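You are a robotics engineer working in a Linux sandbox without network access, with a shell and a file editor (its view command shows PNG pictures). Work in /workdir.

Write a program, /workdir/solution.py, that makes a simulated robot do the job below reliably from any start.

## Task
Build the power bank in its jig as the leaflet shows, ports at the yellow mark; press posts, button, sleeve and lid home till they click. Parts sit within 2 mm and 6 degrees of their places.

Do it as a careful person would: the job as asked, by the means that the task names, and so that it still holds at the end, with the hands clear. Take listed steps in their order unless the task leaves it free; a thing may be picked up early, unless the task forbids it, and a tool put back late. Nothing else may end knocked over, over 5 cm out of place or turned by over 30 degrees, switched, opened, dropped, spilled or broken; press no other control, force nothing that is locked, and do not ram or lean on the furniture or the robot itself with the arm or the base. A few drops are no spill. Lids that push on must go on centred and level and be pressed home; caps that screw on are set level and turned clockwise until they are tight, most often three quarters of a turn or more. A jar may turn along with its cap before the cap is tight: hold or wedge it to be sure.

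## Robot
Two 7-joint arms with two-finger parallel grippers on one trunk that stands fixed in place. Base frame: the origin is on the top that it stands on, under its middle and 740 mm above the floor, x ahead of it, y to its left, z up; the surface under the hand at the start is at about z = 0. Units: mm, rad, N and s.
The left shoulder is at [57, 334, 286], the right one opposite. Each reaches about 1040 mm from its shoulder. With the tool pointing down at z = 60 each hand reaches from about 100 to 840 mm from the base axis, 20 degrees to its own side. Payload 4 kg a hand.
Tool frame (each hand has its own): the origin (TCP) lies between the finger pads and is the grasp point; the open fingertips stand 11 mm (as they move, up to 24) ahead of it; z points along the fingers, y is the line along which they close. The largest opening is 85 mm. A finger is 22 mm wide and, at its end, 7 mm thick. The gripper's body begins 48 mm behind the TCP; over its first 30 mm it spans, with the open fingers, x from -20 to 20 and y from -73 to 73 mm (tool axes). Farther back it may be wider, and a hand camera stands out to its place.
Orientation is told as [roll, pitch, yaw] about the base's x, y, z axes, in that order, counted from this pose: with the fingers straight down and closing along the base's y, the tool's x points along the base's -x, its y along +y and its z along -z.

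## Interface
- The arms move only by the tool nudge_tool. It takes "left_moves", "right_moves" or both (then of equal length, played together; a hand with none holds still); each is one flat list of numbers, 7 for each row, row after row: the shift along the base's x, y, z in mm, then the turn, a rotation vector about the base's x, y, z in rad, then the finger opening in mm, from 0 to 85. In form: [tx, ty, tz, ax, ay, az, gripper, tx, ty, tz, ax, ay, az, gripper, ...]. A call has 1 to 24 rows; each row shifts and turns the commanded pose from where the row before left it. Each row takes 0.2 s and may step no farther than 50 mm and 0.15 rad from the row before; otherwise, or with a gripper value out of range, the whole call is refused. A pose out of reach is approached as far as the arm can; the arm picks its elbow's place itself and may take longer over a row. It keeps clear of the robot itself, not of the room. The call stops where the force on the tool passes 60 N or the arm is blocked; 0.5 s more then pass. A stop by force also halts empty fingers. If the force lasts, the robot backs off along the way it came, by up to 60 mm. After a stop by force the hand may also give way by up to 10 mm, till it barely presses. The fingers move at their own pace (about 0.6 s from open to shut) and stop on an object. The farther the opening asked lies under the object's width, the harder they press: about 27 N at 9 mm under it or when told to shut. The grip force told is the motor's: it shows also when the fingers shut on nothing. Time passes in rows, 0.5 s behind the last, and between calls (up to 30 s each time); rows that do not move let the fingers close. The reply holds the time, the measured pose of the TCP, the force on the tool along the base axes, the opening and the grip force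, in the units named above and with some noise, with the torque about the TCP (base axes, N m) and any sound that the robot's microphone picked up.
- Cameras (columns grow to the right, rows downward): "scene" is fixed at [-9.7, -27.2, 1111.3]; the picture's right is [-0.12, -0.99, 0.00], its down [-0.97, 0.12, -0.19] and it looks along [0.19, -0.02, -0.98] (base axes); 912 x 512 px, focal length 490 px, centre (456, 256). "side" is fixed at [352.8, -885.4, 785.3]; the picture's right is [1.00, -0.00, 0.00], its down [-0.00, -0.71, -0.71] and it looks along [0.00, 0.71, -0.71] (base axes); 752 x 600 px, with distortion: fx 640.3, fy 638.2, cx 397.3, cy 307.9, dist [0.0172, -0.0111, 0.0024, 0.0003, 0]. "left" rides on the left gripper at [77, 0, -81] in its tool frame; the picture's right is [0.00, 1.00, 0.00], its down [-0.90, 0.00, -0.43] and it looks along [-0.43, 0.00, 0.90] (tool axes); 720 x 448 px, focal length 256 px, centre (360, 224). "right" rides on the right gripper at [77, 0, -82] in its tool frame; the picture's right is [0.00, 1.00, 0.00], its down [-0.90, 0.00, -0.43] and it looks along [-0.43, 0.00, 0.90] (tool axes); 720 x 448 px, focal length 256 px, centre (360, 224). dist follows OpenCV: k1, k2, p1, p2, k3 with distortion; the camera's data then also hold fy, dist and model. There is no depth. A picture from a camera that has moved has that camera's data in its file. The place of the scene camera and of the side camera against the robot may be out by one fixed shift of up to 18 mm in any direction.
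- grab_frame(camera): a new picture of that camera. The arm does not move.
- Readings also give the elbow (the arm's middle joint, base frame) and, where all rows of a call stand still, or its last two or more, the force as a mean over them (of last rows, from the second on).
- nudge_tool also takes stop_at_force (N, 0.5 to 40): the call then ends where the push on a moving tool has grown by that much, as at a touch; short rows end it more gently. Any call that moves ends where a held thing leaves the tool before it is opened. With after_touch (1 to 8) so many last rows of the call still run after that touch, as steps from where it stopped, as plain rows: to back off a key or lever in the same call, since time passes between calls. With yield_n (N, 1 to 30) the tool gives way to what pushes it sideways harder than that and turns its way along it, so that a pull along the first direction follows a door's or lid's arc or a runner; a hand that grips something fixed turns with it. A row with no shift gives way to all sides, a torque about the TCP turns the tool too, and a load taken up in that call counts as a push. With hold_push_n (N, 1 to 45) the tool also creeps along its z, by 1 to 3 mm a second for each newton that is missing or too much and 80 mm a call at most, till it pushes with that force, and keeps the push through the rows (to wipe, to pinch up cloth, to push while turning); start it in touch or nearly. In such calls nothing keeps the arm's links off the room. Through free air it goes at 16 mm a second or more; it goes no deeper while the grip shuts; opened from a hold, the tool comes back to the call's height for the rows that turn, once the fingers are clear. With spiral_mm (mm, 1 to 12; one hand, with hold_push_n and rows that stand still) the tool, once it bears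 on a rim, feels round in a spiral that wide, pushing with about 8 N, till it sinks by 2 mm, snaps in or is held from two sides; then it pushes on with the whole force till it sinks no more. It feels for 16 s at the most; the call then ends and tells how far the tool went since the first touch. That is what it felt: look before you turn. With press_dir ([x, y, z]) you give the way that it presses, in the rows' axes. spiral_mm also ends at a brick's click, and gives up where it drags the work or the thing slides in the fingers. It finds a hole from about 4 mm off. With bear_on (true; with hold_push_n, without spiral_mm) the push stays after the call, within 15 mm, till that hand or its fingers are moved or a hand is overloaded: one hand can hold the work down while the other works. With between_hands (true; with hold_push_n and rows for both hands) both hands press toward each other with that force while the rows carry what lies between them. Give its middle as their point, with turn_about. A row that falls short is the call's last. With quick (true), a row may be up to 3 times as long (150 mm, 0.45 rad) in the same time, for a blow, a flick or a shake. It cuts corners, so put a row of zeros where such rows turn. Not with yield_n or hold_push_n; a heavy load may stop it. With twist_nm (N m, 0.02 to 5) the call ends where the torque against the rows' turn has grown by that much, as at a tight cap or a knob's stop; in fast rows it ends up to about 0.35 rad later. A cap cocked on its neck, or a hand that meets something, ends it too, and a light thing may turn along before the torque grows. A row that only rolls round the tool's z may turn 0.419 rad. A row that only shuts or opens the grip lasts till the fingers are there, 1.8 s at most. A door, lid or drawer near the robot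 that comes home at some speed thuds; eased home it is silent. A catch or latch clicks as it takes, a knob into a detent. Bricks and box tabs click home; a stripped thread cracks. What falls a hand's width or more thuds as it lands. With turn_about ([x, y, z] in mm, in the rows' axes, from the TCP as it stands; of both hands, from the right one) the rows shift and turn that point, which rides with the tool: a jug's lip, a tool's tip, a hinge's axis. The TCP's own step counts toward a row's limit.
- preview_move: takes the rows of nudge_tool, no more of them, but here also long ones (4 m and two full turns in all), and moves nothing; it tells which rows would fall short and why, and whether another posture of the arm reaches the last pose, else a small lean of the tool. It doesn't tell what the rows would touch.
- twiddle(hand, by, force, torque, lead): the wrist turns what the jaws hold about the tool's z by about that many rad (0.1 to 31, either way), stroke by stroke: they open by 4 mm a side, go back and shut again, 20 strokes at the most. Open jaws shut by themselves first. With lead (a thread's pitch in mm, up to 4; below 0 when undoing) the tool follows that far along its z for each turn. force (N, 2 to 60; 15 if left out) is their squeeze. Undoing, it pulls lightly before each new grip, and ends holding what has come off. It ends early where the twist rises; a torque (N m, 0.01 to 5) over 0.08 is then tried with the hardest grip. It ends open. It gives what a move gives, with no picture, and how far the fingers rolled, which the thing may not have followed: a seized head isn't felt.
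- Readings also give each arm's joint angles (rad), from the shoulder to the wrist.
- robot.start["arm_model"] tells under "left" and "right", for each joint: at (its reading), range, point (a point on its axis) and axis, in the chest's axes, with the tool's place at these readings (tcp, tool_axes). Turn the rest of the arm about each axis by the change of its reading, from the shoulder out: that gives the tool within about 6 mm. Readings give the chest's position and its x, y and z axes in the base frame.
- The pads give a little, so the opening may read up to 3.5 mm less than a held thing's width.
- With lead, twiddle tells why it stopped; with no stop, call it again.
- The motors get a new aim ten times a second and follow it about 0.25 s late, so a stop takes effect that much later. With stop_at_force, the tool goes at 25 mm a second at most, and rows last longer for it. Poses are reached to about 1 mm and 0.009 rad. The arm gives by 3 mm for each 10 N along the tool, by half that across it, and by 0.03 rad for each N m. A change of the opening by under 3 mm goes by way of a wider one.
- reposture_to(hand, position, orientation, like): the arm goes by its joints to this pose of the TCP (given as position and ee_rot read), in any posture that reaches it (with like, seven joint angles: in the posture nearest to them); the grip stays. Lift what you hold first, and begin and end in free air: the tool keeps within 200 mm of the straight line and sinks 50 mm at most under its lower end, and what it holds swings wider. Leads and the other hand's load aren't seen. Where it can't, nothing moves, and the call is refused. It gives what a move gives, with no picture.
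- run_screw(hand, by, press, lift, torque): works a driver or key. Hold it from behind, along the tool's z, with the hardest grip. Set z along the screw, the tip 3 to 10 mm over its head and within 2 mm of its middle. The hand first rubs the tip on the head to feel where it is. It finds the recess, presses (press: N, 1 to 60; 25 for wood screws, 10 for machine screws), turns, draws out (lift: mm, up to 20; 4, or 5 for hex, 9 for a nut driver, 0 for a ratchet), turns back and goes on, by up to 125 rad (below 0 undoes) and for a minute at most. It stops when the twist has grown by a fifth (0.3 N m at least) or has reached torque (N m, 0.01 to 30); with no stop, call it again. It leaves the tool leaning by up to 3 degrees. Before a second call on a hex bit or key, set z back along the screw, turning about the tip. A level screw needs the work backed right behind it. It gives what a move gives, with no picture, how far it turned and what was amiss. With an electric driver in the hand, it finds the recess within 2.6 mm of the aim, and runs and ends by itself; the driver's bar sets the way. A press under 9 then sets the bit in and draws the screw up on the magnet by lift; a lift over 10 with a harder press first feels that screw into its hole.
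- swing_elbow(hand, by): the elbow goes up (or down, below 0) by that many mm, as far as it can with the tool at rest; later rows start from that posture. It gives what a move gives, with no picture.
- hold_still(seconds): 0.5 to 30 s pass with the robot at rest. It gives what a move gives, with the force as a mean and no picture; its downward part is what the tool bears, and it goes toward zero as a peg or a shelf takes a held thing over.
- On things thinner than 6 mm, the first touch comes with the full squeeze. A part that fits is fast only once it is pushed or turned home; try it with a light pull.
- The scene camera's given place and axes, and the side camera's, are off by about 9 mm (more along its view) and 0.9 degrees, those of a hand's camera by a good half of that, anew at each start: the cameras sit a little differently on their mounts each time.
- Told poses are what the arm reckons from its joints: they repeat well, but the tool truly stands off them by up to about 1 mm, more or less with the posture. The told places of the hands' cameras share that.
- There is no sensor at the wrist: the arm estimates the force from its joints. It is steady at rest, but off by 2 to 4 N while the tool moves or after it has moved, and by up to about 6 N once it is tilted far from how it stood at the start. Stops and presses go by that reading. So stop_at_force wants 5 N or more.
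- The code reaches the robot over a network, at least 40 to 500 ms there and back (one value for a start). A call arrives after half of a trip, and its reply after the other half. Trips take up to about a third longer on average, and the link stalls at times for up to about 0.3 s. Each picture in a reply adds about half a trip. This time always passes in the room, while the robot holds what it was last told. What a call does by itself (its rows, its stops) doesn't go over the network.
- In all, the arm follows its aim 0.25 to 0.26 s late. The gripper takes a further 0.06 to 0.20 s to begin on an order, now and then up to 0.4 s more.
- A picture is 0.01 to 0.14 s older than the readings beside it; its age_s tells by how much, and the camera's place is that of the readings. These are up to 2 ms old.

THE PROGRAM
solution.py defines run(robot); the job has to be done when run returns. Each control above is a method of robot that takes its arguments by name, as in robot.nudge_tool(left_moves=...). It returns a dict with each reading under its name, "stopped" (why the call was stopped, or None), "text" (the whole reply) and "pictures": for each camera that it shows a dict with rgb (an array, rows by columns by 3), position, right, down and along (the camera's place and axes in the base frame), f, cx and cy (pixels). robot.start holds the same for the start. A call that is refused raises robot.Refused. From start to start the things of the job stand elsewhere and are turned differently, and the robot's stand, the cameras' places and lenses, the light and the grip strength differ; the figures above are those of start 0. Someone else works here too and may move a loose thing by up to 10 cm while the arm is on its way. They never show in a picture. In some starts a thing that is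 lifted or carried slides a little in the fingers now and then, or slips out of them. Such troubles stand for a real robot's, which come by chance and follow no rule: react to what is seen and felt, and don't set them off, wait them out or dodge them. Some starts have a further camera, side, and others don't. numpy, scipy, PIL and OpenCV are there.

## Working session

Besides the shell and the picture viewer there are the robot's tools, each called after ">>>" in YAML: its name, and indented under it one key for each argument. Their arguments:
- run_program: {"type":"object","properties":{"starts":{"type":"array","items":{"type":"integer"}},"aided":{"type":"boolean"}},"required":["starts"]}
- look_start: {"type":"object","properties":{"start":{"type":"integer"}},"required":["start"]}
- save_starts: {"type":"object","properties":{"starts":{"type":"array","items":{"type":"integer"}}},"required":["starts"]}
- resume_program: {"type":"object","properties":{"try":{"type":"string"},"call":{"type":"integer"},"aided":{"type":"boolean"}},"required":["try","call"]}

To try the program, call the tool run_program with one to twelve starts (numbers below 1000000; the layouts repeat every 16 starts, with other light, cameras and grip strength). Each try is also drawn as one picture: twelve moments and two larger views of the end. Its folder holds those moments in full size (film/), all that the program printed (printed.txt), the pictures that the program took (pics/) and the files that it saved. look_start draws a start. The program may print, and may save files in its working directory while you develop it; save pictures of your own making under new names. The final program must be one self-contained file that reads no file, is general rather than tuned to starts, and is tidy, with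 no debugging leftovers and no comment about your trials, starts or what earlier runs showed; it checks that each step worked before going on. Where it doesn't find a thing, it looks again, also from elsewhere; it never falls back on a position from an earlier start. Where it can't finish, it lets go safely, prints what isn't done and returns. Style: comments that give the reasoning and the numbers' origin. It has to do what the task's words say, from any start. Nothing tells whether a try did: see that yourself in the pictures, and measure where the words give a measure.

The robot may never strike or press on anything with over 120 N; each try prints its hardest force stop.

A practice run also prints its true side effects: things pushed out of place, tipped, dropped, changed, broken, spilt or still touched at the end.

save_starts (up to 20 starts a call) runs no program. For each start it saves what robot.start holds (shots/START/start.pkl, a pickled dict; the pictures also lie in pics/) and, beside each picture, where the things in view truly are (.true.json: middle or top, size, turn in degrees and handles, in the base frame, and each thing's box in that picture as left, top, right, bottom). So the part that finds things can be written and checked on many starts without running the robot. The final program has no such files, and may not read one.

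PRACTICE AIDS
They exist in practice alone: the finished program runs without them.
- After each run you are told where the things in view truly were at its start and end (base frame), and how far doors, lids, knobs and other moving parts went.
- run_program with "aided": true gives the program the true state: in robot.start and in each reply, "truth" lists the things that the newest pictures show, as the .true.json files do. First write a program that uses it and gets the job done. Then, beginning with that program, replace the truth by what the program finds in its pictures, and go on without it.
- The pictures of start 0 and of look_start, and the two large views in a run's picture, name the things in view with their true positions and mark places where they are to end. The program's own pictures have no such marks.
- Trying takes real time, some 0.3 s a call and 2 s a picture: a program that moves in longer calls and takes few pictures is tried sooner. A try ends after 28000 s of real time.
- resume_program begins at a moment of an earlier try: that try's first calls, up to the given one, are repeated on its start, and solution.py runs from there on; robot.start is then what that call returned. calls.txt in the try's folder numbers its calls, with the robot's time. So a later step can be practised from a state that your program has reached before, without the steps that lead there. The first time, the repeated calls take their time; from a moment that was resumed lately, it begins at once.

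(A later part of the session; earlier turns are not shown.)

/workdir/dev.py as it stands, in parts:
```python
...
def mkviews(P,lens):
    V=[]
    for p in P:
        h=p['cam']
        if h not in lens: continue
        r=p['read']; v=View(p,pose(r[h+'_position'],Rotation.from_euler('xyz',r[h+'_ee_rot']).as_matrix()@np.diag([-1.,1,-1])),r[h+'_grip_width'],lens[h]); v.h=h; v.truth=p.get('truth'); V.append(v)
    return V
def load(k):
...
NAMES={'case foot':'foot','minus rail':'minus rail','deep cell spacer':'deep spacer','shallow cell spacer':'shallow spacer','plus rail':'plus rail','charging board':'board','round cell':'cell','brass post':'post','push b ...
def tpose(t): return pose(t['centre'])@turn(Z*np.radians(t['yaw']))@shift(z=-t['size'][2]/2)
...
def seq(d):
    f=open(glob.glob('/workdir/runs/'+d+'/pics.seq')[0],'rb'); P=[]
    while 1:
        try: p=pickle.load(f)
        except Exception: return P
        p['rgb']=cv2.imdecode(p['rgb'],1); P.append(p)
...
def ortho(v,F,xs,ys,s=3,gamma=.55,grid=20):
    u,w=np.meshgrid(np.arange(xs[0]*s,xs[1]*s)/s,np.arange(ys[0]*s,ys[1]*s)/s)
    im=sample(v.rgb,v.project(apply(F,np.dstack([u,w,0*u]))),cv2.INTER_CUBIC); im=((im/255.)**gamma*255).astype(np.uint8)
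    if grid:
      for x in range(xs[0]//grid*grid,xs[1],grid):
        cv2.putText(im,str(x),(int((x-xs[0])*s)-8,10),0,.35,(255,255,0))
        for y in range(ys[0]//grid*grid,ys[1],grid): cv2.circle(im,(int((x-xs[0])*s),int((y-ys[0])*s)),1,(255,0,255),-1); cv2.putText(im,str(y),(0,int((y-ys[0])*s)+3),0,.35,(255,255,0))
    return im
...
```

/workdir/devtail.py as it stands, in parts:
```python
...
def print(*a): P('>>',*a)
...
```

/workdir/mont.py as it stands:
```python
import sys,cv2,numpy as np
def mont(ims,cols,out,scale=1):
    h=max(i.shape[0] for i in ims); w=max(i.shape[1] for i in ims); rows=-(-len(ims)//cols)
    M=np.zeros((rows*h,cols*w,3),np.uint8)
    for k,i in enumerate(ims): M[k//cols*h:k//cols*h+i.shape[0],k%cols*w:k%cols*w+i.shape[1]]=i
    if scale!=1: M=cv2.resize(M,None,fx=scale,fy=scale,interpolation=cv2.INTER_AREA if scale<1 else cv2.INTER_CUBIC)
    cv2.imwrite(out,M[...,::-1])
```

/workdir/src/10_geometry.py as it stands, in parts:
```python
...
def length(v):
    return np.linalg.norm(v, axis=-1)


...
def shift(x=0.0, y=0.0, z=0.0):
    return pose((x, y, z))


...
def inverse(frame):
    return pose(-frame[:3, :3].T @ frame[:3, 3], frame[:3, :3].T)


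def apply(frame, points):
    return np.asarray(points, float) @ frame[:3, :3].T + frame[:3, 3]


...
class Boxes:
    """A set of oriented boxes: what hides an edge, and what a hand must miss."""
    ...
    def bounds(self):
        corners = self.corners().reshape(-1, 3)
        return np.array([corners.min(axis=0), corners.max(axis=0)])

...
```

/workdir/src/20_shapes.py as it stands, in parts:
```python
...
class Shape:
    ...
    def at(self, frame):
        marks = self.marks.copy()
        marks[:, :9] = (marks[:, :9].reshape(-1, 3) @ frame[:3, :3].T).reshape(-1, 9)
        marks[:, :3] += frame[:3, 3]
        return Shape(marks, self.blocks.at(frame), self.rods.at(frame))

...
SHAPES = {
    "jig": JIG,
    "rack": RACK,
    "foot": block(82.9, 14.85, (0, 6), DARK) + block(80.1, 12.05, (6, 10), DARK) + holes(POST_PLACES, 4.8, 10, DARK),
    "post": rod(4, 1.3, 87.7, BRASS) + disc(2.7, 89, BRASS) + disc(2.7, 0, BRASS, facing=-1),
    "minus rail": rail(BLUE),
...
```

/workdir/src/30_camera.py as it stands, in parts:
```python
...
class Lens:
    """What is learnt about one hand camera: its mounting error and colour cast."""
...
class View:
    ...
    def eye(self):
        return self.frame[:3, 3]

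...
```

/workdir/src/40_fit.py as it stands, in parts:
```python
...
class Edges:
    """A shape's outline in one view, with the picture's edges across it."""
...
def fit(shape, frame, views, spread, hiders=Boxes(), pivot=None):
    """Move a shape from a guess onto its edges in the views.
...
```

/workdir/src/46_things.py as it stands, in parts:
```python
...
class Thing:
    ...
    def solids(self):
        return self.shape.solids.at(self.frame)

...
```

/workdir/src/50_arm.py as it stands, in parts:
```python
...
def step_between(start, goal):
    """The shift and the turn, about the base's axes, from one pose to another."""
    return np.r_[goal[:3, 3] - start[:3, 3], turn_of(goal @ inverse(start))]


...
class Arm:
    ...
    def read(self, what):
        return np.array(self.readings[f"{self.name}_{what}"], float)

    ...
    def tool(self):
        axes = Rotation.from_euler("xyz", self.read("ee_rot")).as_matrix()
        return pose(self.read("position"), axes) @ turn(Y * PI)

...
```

```bash
cd /workdir && grep -A14 "== cell -11  t=417" runs/016_start11/log.txt | cut -c1-150;  grep -A5 "== minus rail 0  t=250" runs/016_start11/log.txt | cut -c1-150; sed -n '/== shallow/,$p' runs/016_start13/log.txt | cut -c1-170;  sed -n '/== shallow/,$p' runs/016_start4/log.txt | grep -v "aim #\|grip #" | cut -c1-170; grep -B4 -A2 ">>" runs/016_start13/log.txt runs/016_start4/log.txt -h | cut -c1-150
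```

```text
== cell -11  t=417 call=275 pic=87
 pick right [ 395 -401   34] c2.0 g0.0 o14 q0.64
  aim #87 [-0.3 0.2 -0.4|0 0 0] q0.72 
  aim #88 [0.1 -0.3 -0.3|-2 0 0] q0.70 
  grip #89 [-0.2 -0.1 -0.1|-2 7 0] q0.19 w18.0
  grip #90 [-2.3 -0.3 -0.1|-7 -20 0] q0.25 w18.0
>> the right hand did not get there (None)
== cell -11  t=445 call=295 pic=92
  grip #92 [1.5 0.2 0.1|11 24 0] q0.23 w18.0
   !stop nudge_tool stopped in row 2 (right hand): the held thing left the tool; the commanded pose is now the measured one
>> the right hand did not get there (stopped in row 2 (right hand): the held thing left the tool; the commanded pose is now the measured one)
== cell -11  t=466 call=312 pic=99
 pick left [320 197  41] c2.4 g0.0 o14 q0.74
  aim #99 [0.5 -0.9 1.6|0 0 0] q0.76 
  aim #100 [-0.0 0.1 -0.7|-1 0 0] q0.75 
== minus rail 0  t=250 call=141 pic=49
 pick right [257 272  17] c3.7 g0.0 o14 q0.78
  aim #49 [-0.3 0.6 -0.4|-18 24 5] q0.91 
  aim #50 [0.6 0.4 1.3|20 -50 -3] q0.87 
>> the fingers did not close properly on the minus rail
== minus rail 0  t=277 call=162 pic=55
== shallow spacer 0  t=588 call=406 pic=122
 pick left [489 222  13] c2.3 g0.0 o14 q0.78
  aim #122 [1.4 -0.1 -0.4|8 -115 4] q0.85 
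  aim #123 [-0.8 -0.4 1.0|-12 48 -3] q0.81 
  grip #124 [-0.2 -0.2 0.2|-18 0 1] q0.69 w24.8
  grip #125 [-0.1 -0.2 -0.0|0 0 0] q0.70 w24.8
  grip #127 [0.1 0.2 0.0|1 0 0] q0.66 w24.8
  stack [0.3 0.3 0.6|-1 -4 4] q0.66
  grip #128 [0.1 0.1 0.1|-3 0 0] q0.72 w24.8
  touch at 69.2 (aim 60.0) [-0.2  0.8  2.8]
  grip #129 [-0.1 -0.1 -0.1|5 1 0] q0.62 w24.8
  let go at 69.3 truth 380 0 z69-83 y-90 t4
== plus rail 0  t=626 call=437 pic=130
 pick left [ 291 -222   17] c3.4 g0.0 o14 q0.84
  aim #130 [0.1 0.2 -0.4|10 -65 2] q0.88 
  aim #131 [-0.3 -0.1 0.6|-18 39 -2] q0.86 
>> the fingers did not close properly on the plus rail
== plus rail 0  t=653 call=460 pic=137
 pick left [ 286 -222   17] c3.4 g0.0 o14 q0.85
  aim #137 [0.7 -0.1 -0.6|10 -60 2] q0.86 
  aim #138 [-0.8 0.1 1.2|-31 71 -5] q0.84 
>> the fingers did not close properly on the plus rail
== plus rail 0  t=684 call=483 pic=144
 pick left [ 286 -222   17] c3.4 g0.0 o14 q0.84
  aim #144 [0.2 -0.2 -0.1|8 -53 1] q0.86 
  aim #145 [-0.1 0.1 0.4|-18 33 -3] q0.86 
  grip #146 [0.0 0.0 0.3|-3 -6 0] q0.85 w24.1
  grip #147 [-0.1 -0.1 -0.1|1 6 0] q0.82 w24.1
  grip #149 [-0.1 -0.1 -0.2|0 0 0] q0.83 w24.1
  stack [0.3 0.2 -0.8|0 -5 2] q0.55
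  grip #150 [0.0 0.0 0.0|-1 1 0] q0.76 w24.1
  touch at 82.3 (aim 72.0) [-1.   0.9  1.6]
  grip #151 [-0.1 -0.0 0.1|0 -1 0] q0.75 w24.1
  let go at 82.2 truth 380 -1 z81-86 y-90 t1
== board 0  t=713 call=510 pic=152
 pick right [ 234 -321    6] c5.4 g2.0 o14 q0.66
  aim #152 [-0.1 0.2 -0.2|7 22 -5] q0.76 
  aim #153 [0.2 -0.1 1.0|9 -19 -2] q0.70 
  grip #154 [0.0 0.8 1.3|-5 0 3] q0.72 w7.3
  grip #155 [-0.3 0.2 0.1|0 0 -1] q0.74 w7.3
  grip #157 [-0.3 0.0 -0.7|-10 -9 4] q0.69 w7.3
  stack [0.4 -0.1 -0.5|1 0 5] q0.61
  grip #158 [-0.3 -0.2 0.5|18 0 -9] q0.61 w7.3
  touch at 85.9 (aim 76.0) [-2.7  3.2  3.6]
  grip #159 [0.1 -0.1 0.0|-5 3 2] q0.57 w6.6
  let go at 85.8 truth 380 1 z86-98 y-90 t0
== button 48  t=746 call=536 pic=160
 pick right [ 339 -234   12] c3.1 g1.0 o14 q0.88
  aim #160 [-0.2 0.3 -0.3|0 0 0] q0.87 
  aim #161 [0.2 -0.5 0.0|0 1 0] q0.80 
  grip #162 [-0.9 0.0 -0.0|0 -13 0] q0.43 w10.5
  grip #163 [-0.2 0.0 -0.0|0 3 0] q0.48 w10.5
  grip #165 [-0.2 0.0 -0.1|0 7 0] q0.46 w10.5
  stack [0.4 0.4 -0.1|0 1 3] q0.60
   !heard snap
  touch at 89.5 (aim 87.0) [-2.9  1.9  6.4]
  grip #166 [-0.8 0.1 -0.1|0 27 0] q0.56 w10.5
  let go at 89.8 truth 381 -47 z90-100 y-123 t1
== sleeve 0  t=773 call=561 pic=167
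 pick right [ 569 -300   48] c2.4 g0.0 o13 q0.76
  aim #167 [1.8 -1.0 -0.3|-11 -18 0] q0.76 
  aim #168 [-2.3 1.1 0.8|9 24 -1] q0.73 
  grip #169 [-0.2 -0.7 -0.1|6 0 1] q0.78 w30.1
  grip #170 [0.5 1.7 0.1|-12 0 -2] q0.75 w30.1
  grip #172 [-0.1 -0.1 0.0|3 -2 0] q0.71 w30.1
  stack [0.4 1.0 0.3|1 1 3] q0.69
  grip #173 [0.2 0.0 0.2|-1 2 1] q0.74 w30.1
  touch at 6.8 (aim -4.0) [-1.  -0.6  1.2]
  grip #174 [-0.4 -0.5 0.0|2 -5 0] q0.71 w30.1
  let go at 6.7 truth 380 1 z7-95 y-90 t0
  before press truth 380 1 z7-95 y-90 t0
   !heard snap
   !stop nudge_tool stopped in row 1 (right hand): the held thing left the tool; the commanded pose is now the measured one
  press 0.8:2 0.4:5 -0.5:8 CLICK -0.7:13 CLICK -0.8:17 CLICK -0.7:19 CLICK -1.2:20 CLICK -1.3:24 CLICK -1.4:27 CLICK -1.6:30 CLICK -1.8:33 CLICK -2.1:36 CLICK -4.1:3 CLIC
  after press truth 381 1 z6-94 y-90 t0
== lid 0  t=841 call=611 pic=177
 pick right [ 423 -222   12] c2.2 g0.0 o14 q0.90
  aim #177 [-0.1 0.1 0.1|0 19 0] q0.98 
  aim #178 [0.6 0.1 0.2|5 -29 0] q0.90 
  grip #179 [0.6 0.4 0.6|-7 -5 1] q0.91 w30.1
  grip #180 [-0.2 0.1 -0.4|2 2 0] q0.95 w30.1
  grip #182 [0.1 0.1 0.1|-3 -1 0] q0.93 w30.1
  stack [0.7 1.0 0.3|1 1 0] q0.78
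  grip #183 [0.1 -0.1 -0.2|6 0 0] q0.95 w30.1
  touch at 90.6 (aim 79.5) [-1.   1.4  2.1]
  grip #184 [0.0 -0.1 0.2|0 0 0] q0.95 w30.1
  let go at 90.4 
  before press 
   !heard snap
  press 13.9:0 11.8:1 10.7:2 8.1:2 6.3:1 4.3:2 2.2:2 0.8:3 0.7:4 0.5:9 0.4:12 0.3:17 -0.7:19 CLICK -0.7:23 CLICK -0.8:25 CLICK -0.9:28 CLICK
  after press 
end t=896 real=1184
== shallow spacer 0  t=535 call=373 pic=113
 pick left [541 308  11] c2.4 g0.0 o14 q0.77
  stack [0.2 -1.5 0.4|-2 -1 4] q0.72
  touch at 70.0 (aim 60.0) [ 0.2 -1.7  2.3]
  let go at 69.9 truth 380 -1 z69-82 y-90 t1
== plus rail 0  t=590 call=408 pic=121
 pick left [ 291 -221   17] c3.4 g0.0 o14 q0.82
  stack [0.0 -2.4 0.5|-2 -1 7] q0.62
  touch at 82.1 (aim 72.0) [ 0.4 -0.9  0.5]
  let go at 81.8 truth 380 -1 z81-86 y-90 t1
== board 0  t=618 call=436 pic=129
 pick right [263 -54  14] c2.1 g0.0 o14 q0.56
  stack [0.3 -1.3 -0.7|-1 -3 5] q0.62
  touch at 86.7 (aim 83.0) [-1.   0.6  0.6]
  let go at 87.2 truth 380 0 z86-99 y-90 t1
== button 48  t=653 call=463 pic=136
 pick right [189  50   4] c2.3 g0.0 o14 q0.75
  stack [0.4 -0.9 -1.0|-1 -5 4] q0.53
  touch at 93.6 (aim 87.0) [-0.5  1.1  0.8]
  let go at 93.4 truth 381 -46 z92-103 y-49 t1
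  before press truth 380 -47 z91-102 y-51 t0
   !heard snap
  press 0.8:1 CLICK 0.7:4 CLICK 0.4:7 CLICK 0.1:11 CLICK -0.0:16 CLICK -0.1:18 CLICK -0.1:22 CLICK 0.1:26 CLICK -0.0:30 CLICK -0.0:34 CLICK -0.1:37 CLICK -0.0:41 CLICK
  after press truth 381 -47 z90-100 y-51 t0
== sleeve 0  t=694 call=503 pic=145
 pick right [ 602 -374   43] c2.3 g0.0 o13 q0.64
  stack [0.8 0.5 0.1|0 -5 6] q0.53
   !heard snap
  touch at 5.4 (aim -4.0) [ 0.5  1.3 -1.5]
  let go at 5.5 truth 380 0 z6-94 y90 t0
== lid 0  t=737 call=532 pic=153
 pick right [ 423 -221   13] c2.2 g0.0 o14 q0.81
  stack [1.0 0.0 0.5|0 -5 4] q0.77
  touch at 90.0 (aim 79.5) [-1.6  1.1  0.7]
  let go at 90.1 
  before press 
   !heard snap
  press 1.0:1 CLICK 0.9:4 CLICK 0.8:8 CLICK 0.8:11 CLICK 0.7:15 CLICK 0.7:19 CLICK 0.5:23 CLICK 0.5:27 CLICK 0.4:30 CLICK 0.4:34 CLICK 0.4:38 CLICK 0.4:42 CLICK
  after press 
end t=789 real=1052
 pick left [ 212 -210   33] c3.3 g0.0 o14 q0.66
  aim #97 [-0.3 0.4 -1.1|2 -2 0] q0.73 
  aim #98 [0.2 0.2 0.1|1 -2 0] q0.72 
   !stop nudge_tool stopped in row 5 (left hand): the held thing left the tool; the commanded pose is now the measured one
>> the left hand did not get there (stopped in row 5 (left hand): the held thing left the tool; the commanded pose is now the measured one)
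== cell 33  t=490 call=334 pic=103
 pick left [207 242  33] c4.4 g2.0 o14 q0.58
--
== plus rail 0  t=626 call=437 pic=130
 pick left [ 291 -222   17] c3.4 g0.0 o14 q0.84
  aim #130 [0.1 0.2 -0.4|10 -65 2] q0.88 
  aim #131 [-0.3 -0.1 0.6|-18 39 -2] q0.86 
>> the fingers did not close properly on the plus rail
== plus rail 0  t=653 call=460 pic=137
 pick left [ 286 -222   17] c3.4 g0.0 o14 q0.85
  aim #137 [0.7 -0.1 -0.6|10 -60 2] q0.86 
  aim #138 [-0.8 0.1 1.2|-31 71 -5] q0.84 
>> the fingers did not close properly on the plus rail
== plus rail 0  t=684 call=483 pic=144
 pick left [ 286 -222   17] c3.4 g0.0 o14 q0.84
```

View /workdir/runs/016_start4/film.png

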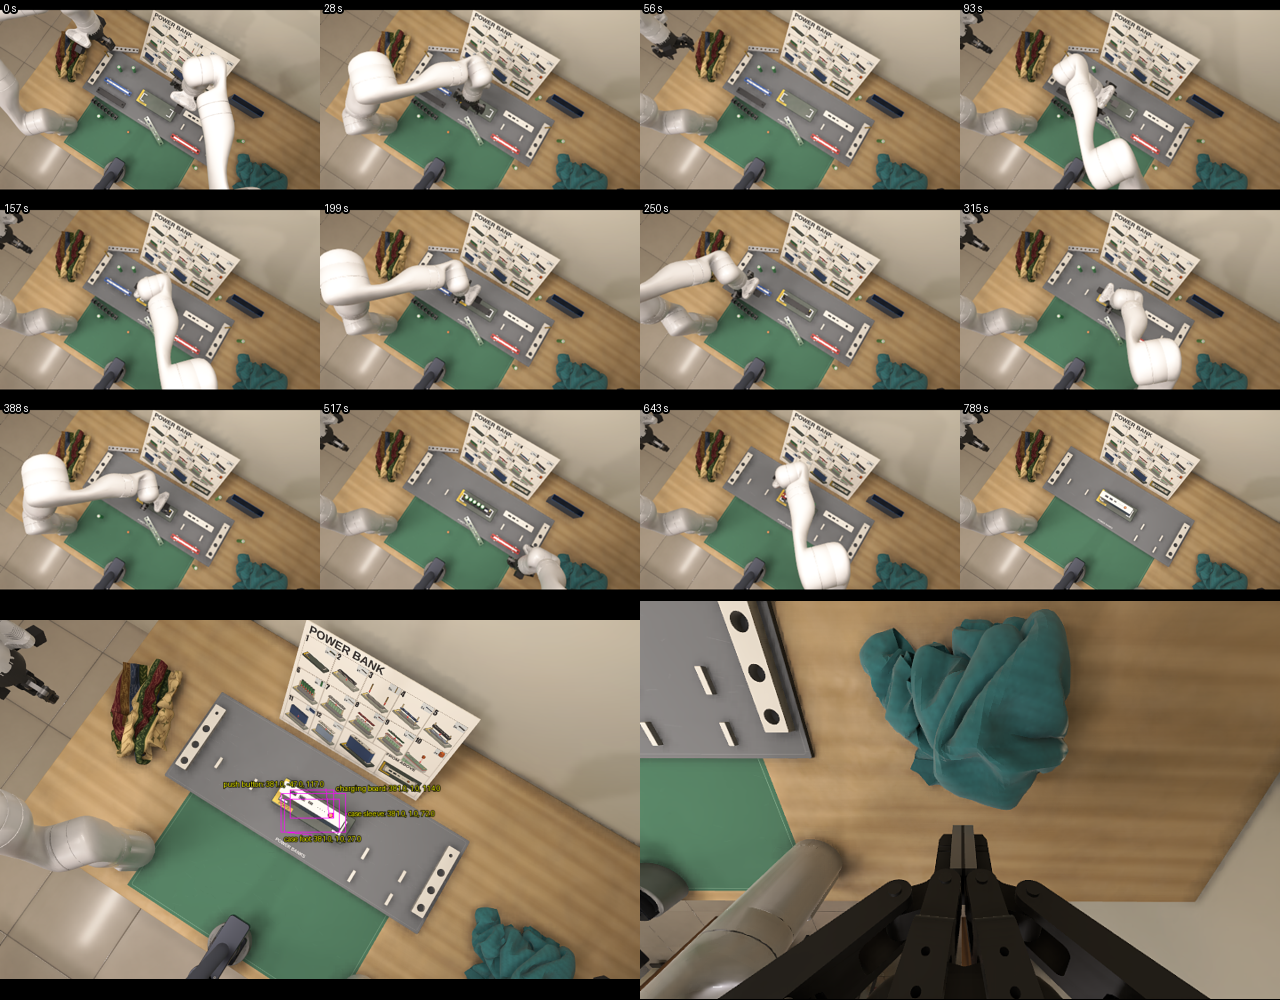

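```bash
cd /workdir && cat >> dev.py <<'E'
def states(d):
    f=open('/workdir/runs/'+d+'/state.seq','rb'); S=[]
    while 1:
        try: S.append(pickle.load(f))
        except Exception: return S
def runviews(d):
    S=states(d); lens={h:Lens() for h in('left','right')}
    for h in lens: lens[h].error=S[0]['arms'][h]['error']; lens[h].gain=S[0]['arms'][h]['gain']
    P=seq(d); V=mkviews(P,lens)
    for v,p in zip(V,P): v.read=p['read']; v.tag=p['tag']
    return V,S
def bright(v,crop=None,s=1,label=None):
    im=(np.clip(v.rgb*v.lens.gain/255.,0,1)**.7*255).astype(np.uint8)
    if crop: im=im[crop[2]:crop[3],crop[0]:crop[1]]
    im=cv2.resize(im,None,fx=s,fy=s,interpolation=cv2.INTER_CUBIC)
    if label is not None: cv2.putText(im,str(label),(3,14),0,.5,(255,255,0))
    return im
E
cat > show.py <<'E'
from dev import *
V,S=runviews(sys.argv[1]); I=list(map(int,sys.argv[2:]))
mont([bright(V[i],(180,540,60,448),1.05,i) for i in I],4,'/tmp/a.png')
for i in I:
    v=V[i]; c=sorted([t for t in v.truth or [] if NAMES[t['name']]==v.tag],key=lambda t:length(v.tool[:3,3]-t['centre']))
    print(i,v.h,v.tag,'t%d'%v.read['clock'],v.tool[:3,3].round(1),'w',v.opening,*([apply(inverse(v.tool),c[0]['centre']).round(1),c[0]['centre'],c[0]['yaw'],c[0]['tilt']] if c else []))
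E
python show.py 016_start11 80 81 88 89 90 91 92 93; sed -n 283,298p runs/016_start11/calls.txt | tr '\n' ';'
```

```text
80 left cell t392 [416.1 404.3 110.2] w 31.6 [ 1.8  0.4 68.2] [418.0, 404.0, 42.0] 100.0 0
81 left cell t398 [416.4 404.2 203.1] w 18.0 [ 1.2  0.4 34.1] [418.0, 404.0, 169.0] 100.0 0
88 right cell t430 [ 395.  -400.4  104.7] w 32.0 [-1.   0.8 70.7] [394.0, -401.0, 34.0] -69.0 0
89 right cell t436 [ 394.  -401.3  203.8] w 18.0 [-1.2  0.1 51.8] [393.0, -401.0, 152.0] -71.0 1
90 right cell t440 [280.1  61.5 202.5] w 18.0 [-2.1  0.3 51.5] [280.0, 59.0, 151.0] 34.0 2
91 right cell t441 [250.4  61.6 134.3] w 18.0 [-1.1  0.1 51.3] [250.0, 61.0, 83.0] 34.0 1
92 right cell t446 [280.9  63.2 203.2] w 18.0 [-0.7 -3.3 51.2] [277.0, 63.0, 152.0] 34.0 6
93 right cell t448 [250.4  62.5 133.8] w 18.0 [-0.6 -3.2 50.8] [247.0, 61.0, 83.0] 34.0 6
283 431.1 s nudge_tool;284 433.3 s nudge_tool;285 434.4 s nudge_tool;286 436.0 s nudge_tool;287 436.1 s grab_frame;288 440.3 s reposture_to;289 440.4 s grab_frame;290 441.8 s nudge_tool;291 441.9 s grab_frame;292 443.0 s nudge_tool;293 443.9 s nudge_tool;294 445.1 s nudge_tool;295 445.9 s nudge_tool;296 446.9 s nudge_tool;297 447.1 s grab_frame;298 448.4 s nudge_tool;
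```

View /tmp/a.png

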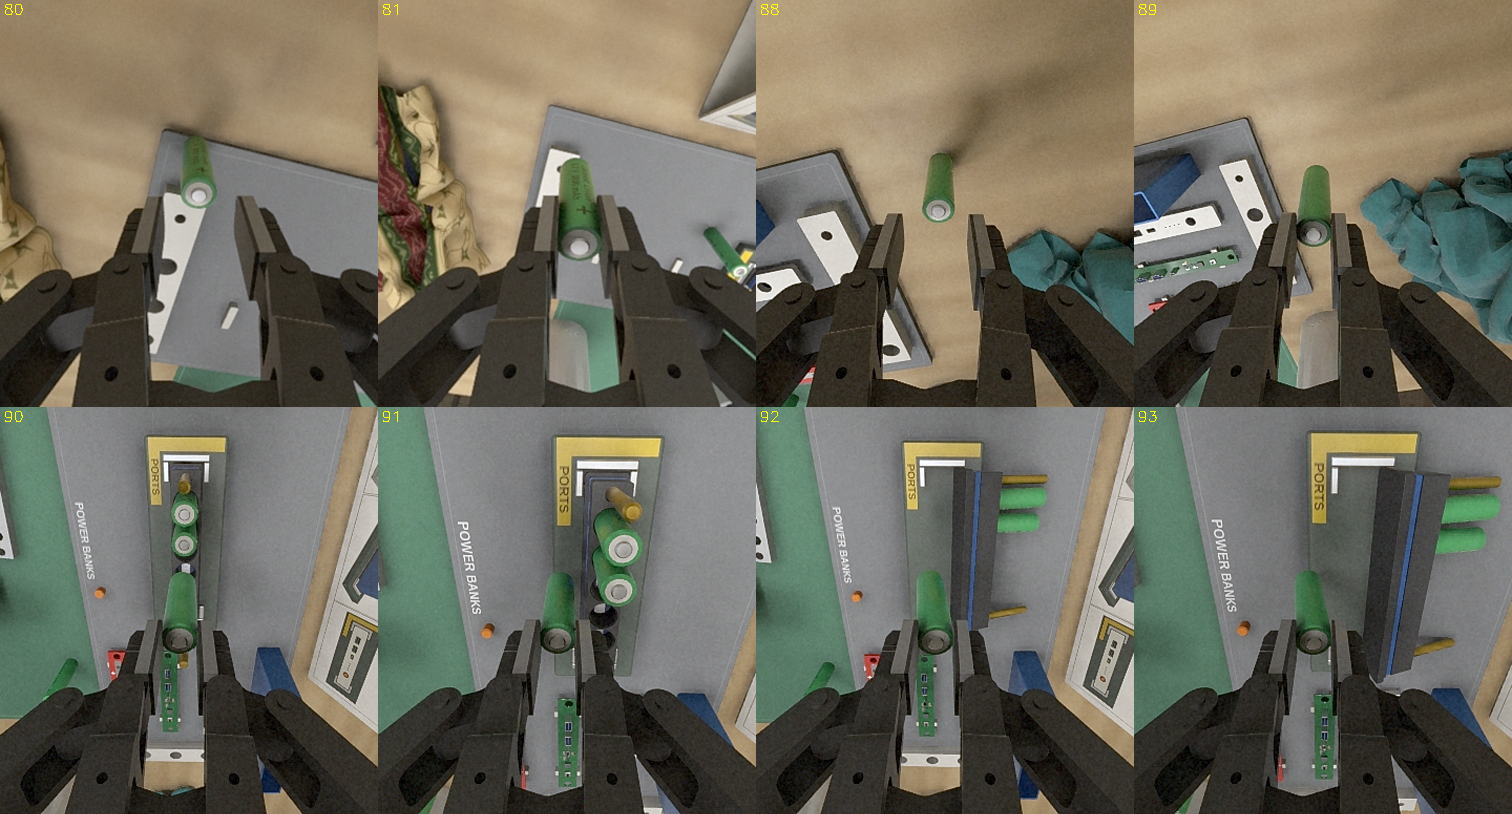

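```bash
cd /workdir && cat > t8.py <<'E'
from dev import *
V,S=runviews('016_start13'); ims=[]
for kind,I in[('shallow spacer',(122,123)),('plus rail',(130,131))]:
    tr=[t for t in V[I[0]].truth if NAMES[t['name']]==kind][0]; f=tpose(tr); sh=SHAPES[kind]; vs=[V[i] for i in I]
    f,q=fit(sh,f,vs,(2,2,2,1e-4,1e-4,.02)); f,q=fit(sh,f,vs,(2,2,2,1e-4,1e-4,.02)); g,q2=fit(sh,f,vs,(2,2,2,.06,.03,.02))
    print(kind,tr['foot_top_z'],f[:3,3],q,step_between(f,g),q2)
    for v in vs:
        for x0 in(-85,45):
            F=f@shift(z=sh.solids.bounds()[1,2]); im=ortho(v,F,(x0,x0+40),(-20,20),9,.7,0)
            e=Edges(v,sh.at(f),Boxes(),2); d=e.point-v.eye; p=apply(inverse(F),v.eye+d*((F[2,3]-v.eye[2])/d[:,2:]))
            for q in p: cv2.circle(im,(int((q[0]-x0)*9),int((q[1]+20)*9)),1,(255,0,255),-1)
            ims.append(im)
mont(ims,4,'/tmp/a.png')
E
python t8.py; sed -n 441,452p runs/016_start13/calls.txt | tr '\n' ';'
```

```text
shallow spacer [8.0, 20.0] [489.02 221.88   8.13] 0.7846738111948816 [ 0.97 -0.03 -0.02 -0.   -0.09  0.  ] 0.7956821166489809
plus rail [15.0, 20.0] [ 290.93 -222.02   15.55] 0.8349552679086911 [ 0.03  0.03  0.28 -0.01 -0.02 -0.  ] 0.8647859612846945
441 631.2 s nudge_tool;442 632.7 s nudge_tool;443 632.8 s grab_frame;444 633.9 s nudge_tool;445 635.3 s nudge_tool;446 636.7 s nudge_tool;447 637.9 s nudge_tool;448 638.7 s nudge_tool;449 640.2 s nudge_tool;450 641.4 s nudge_tool;451 643.4 s reposture_to;452 643.5 s grab_frame;
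```

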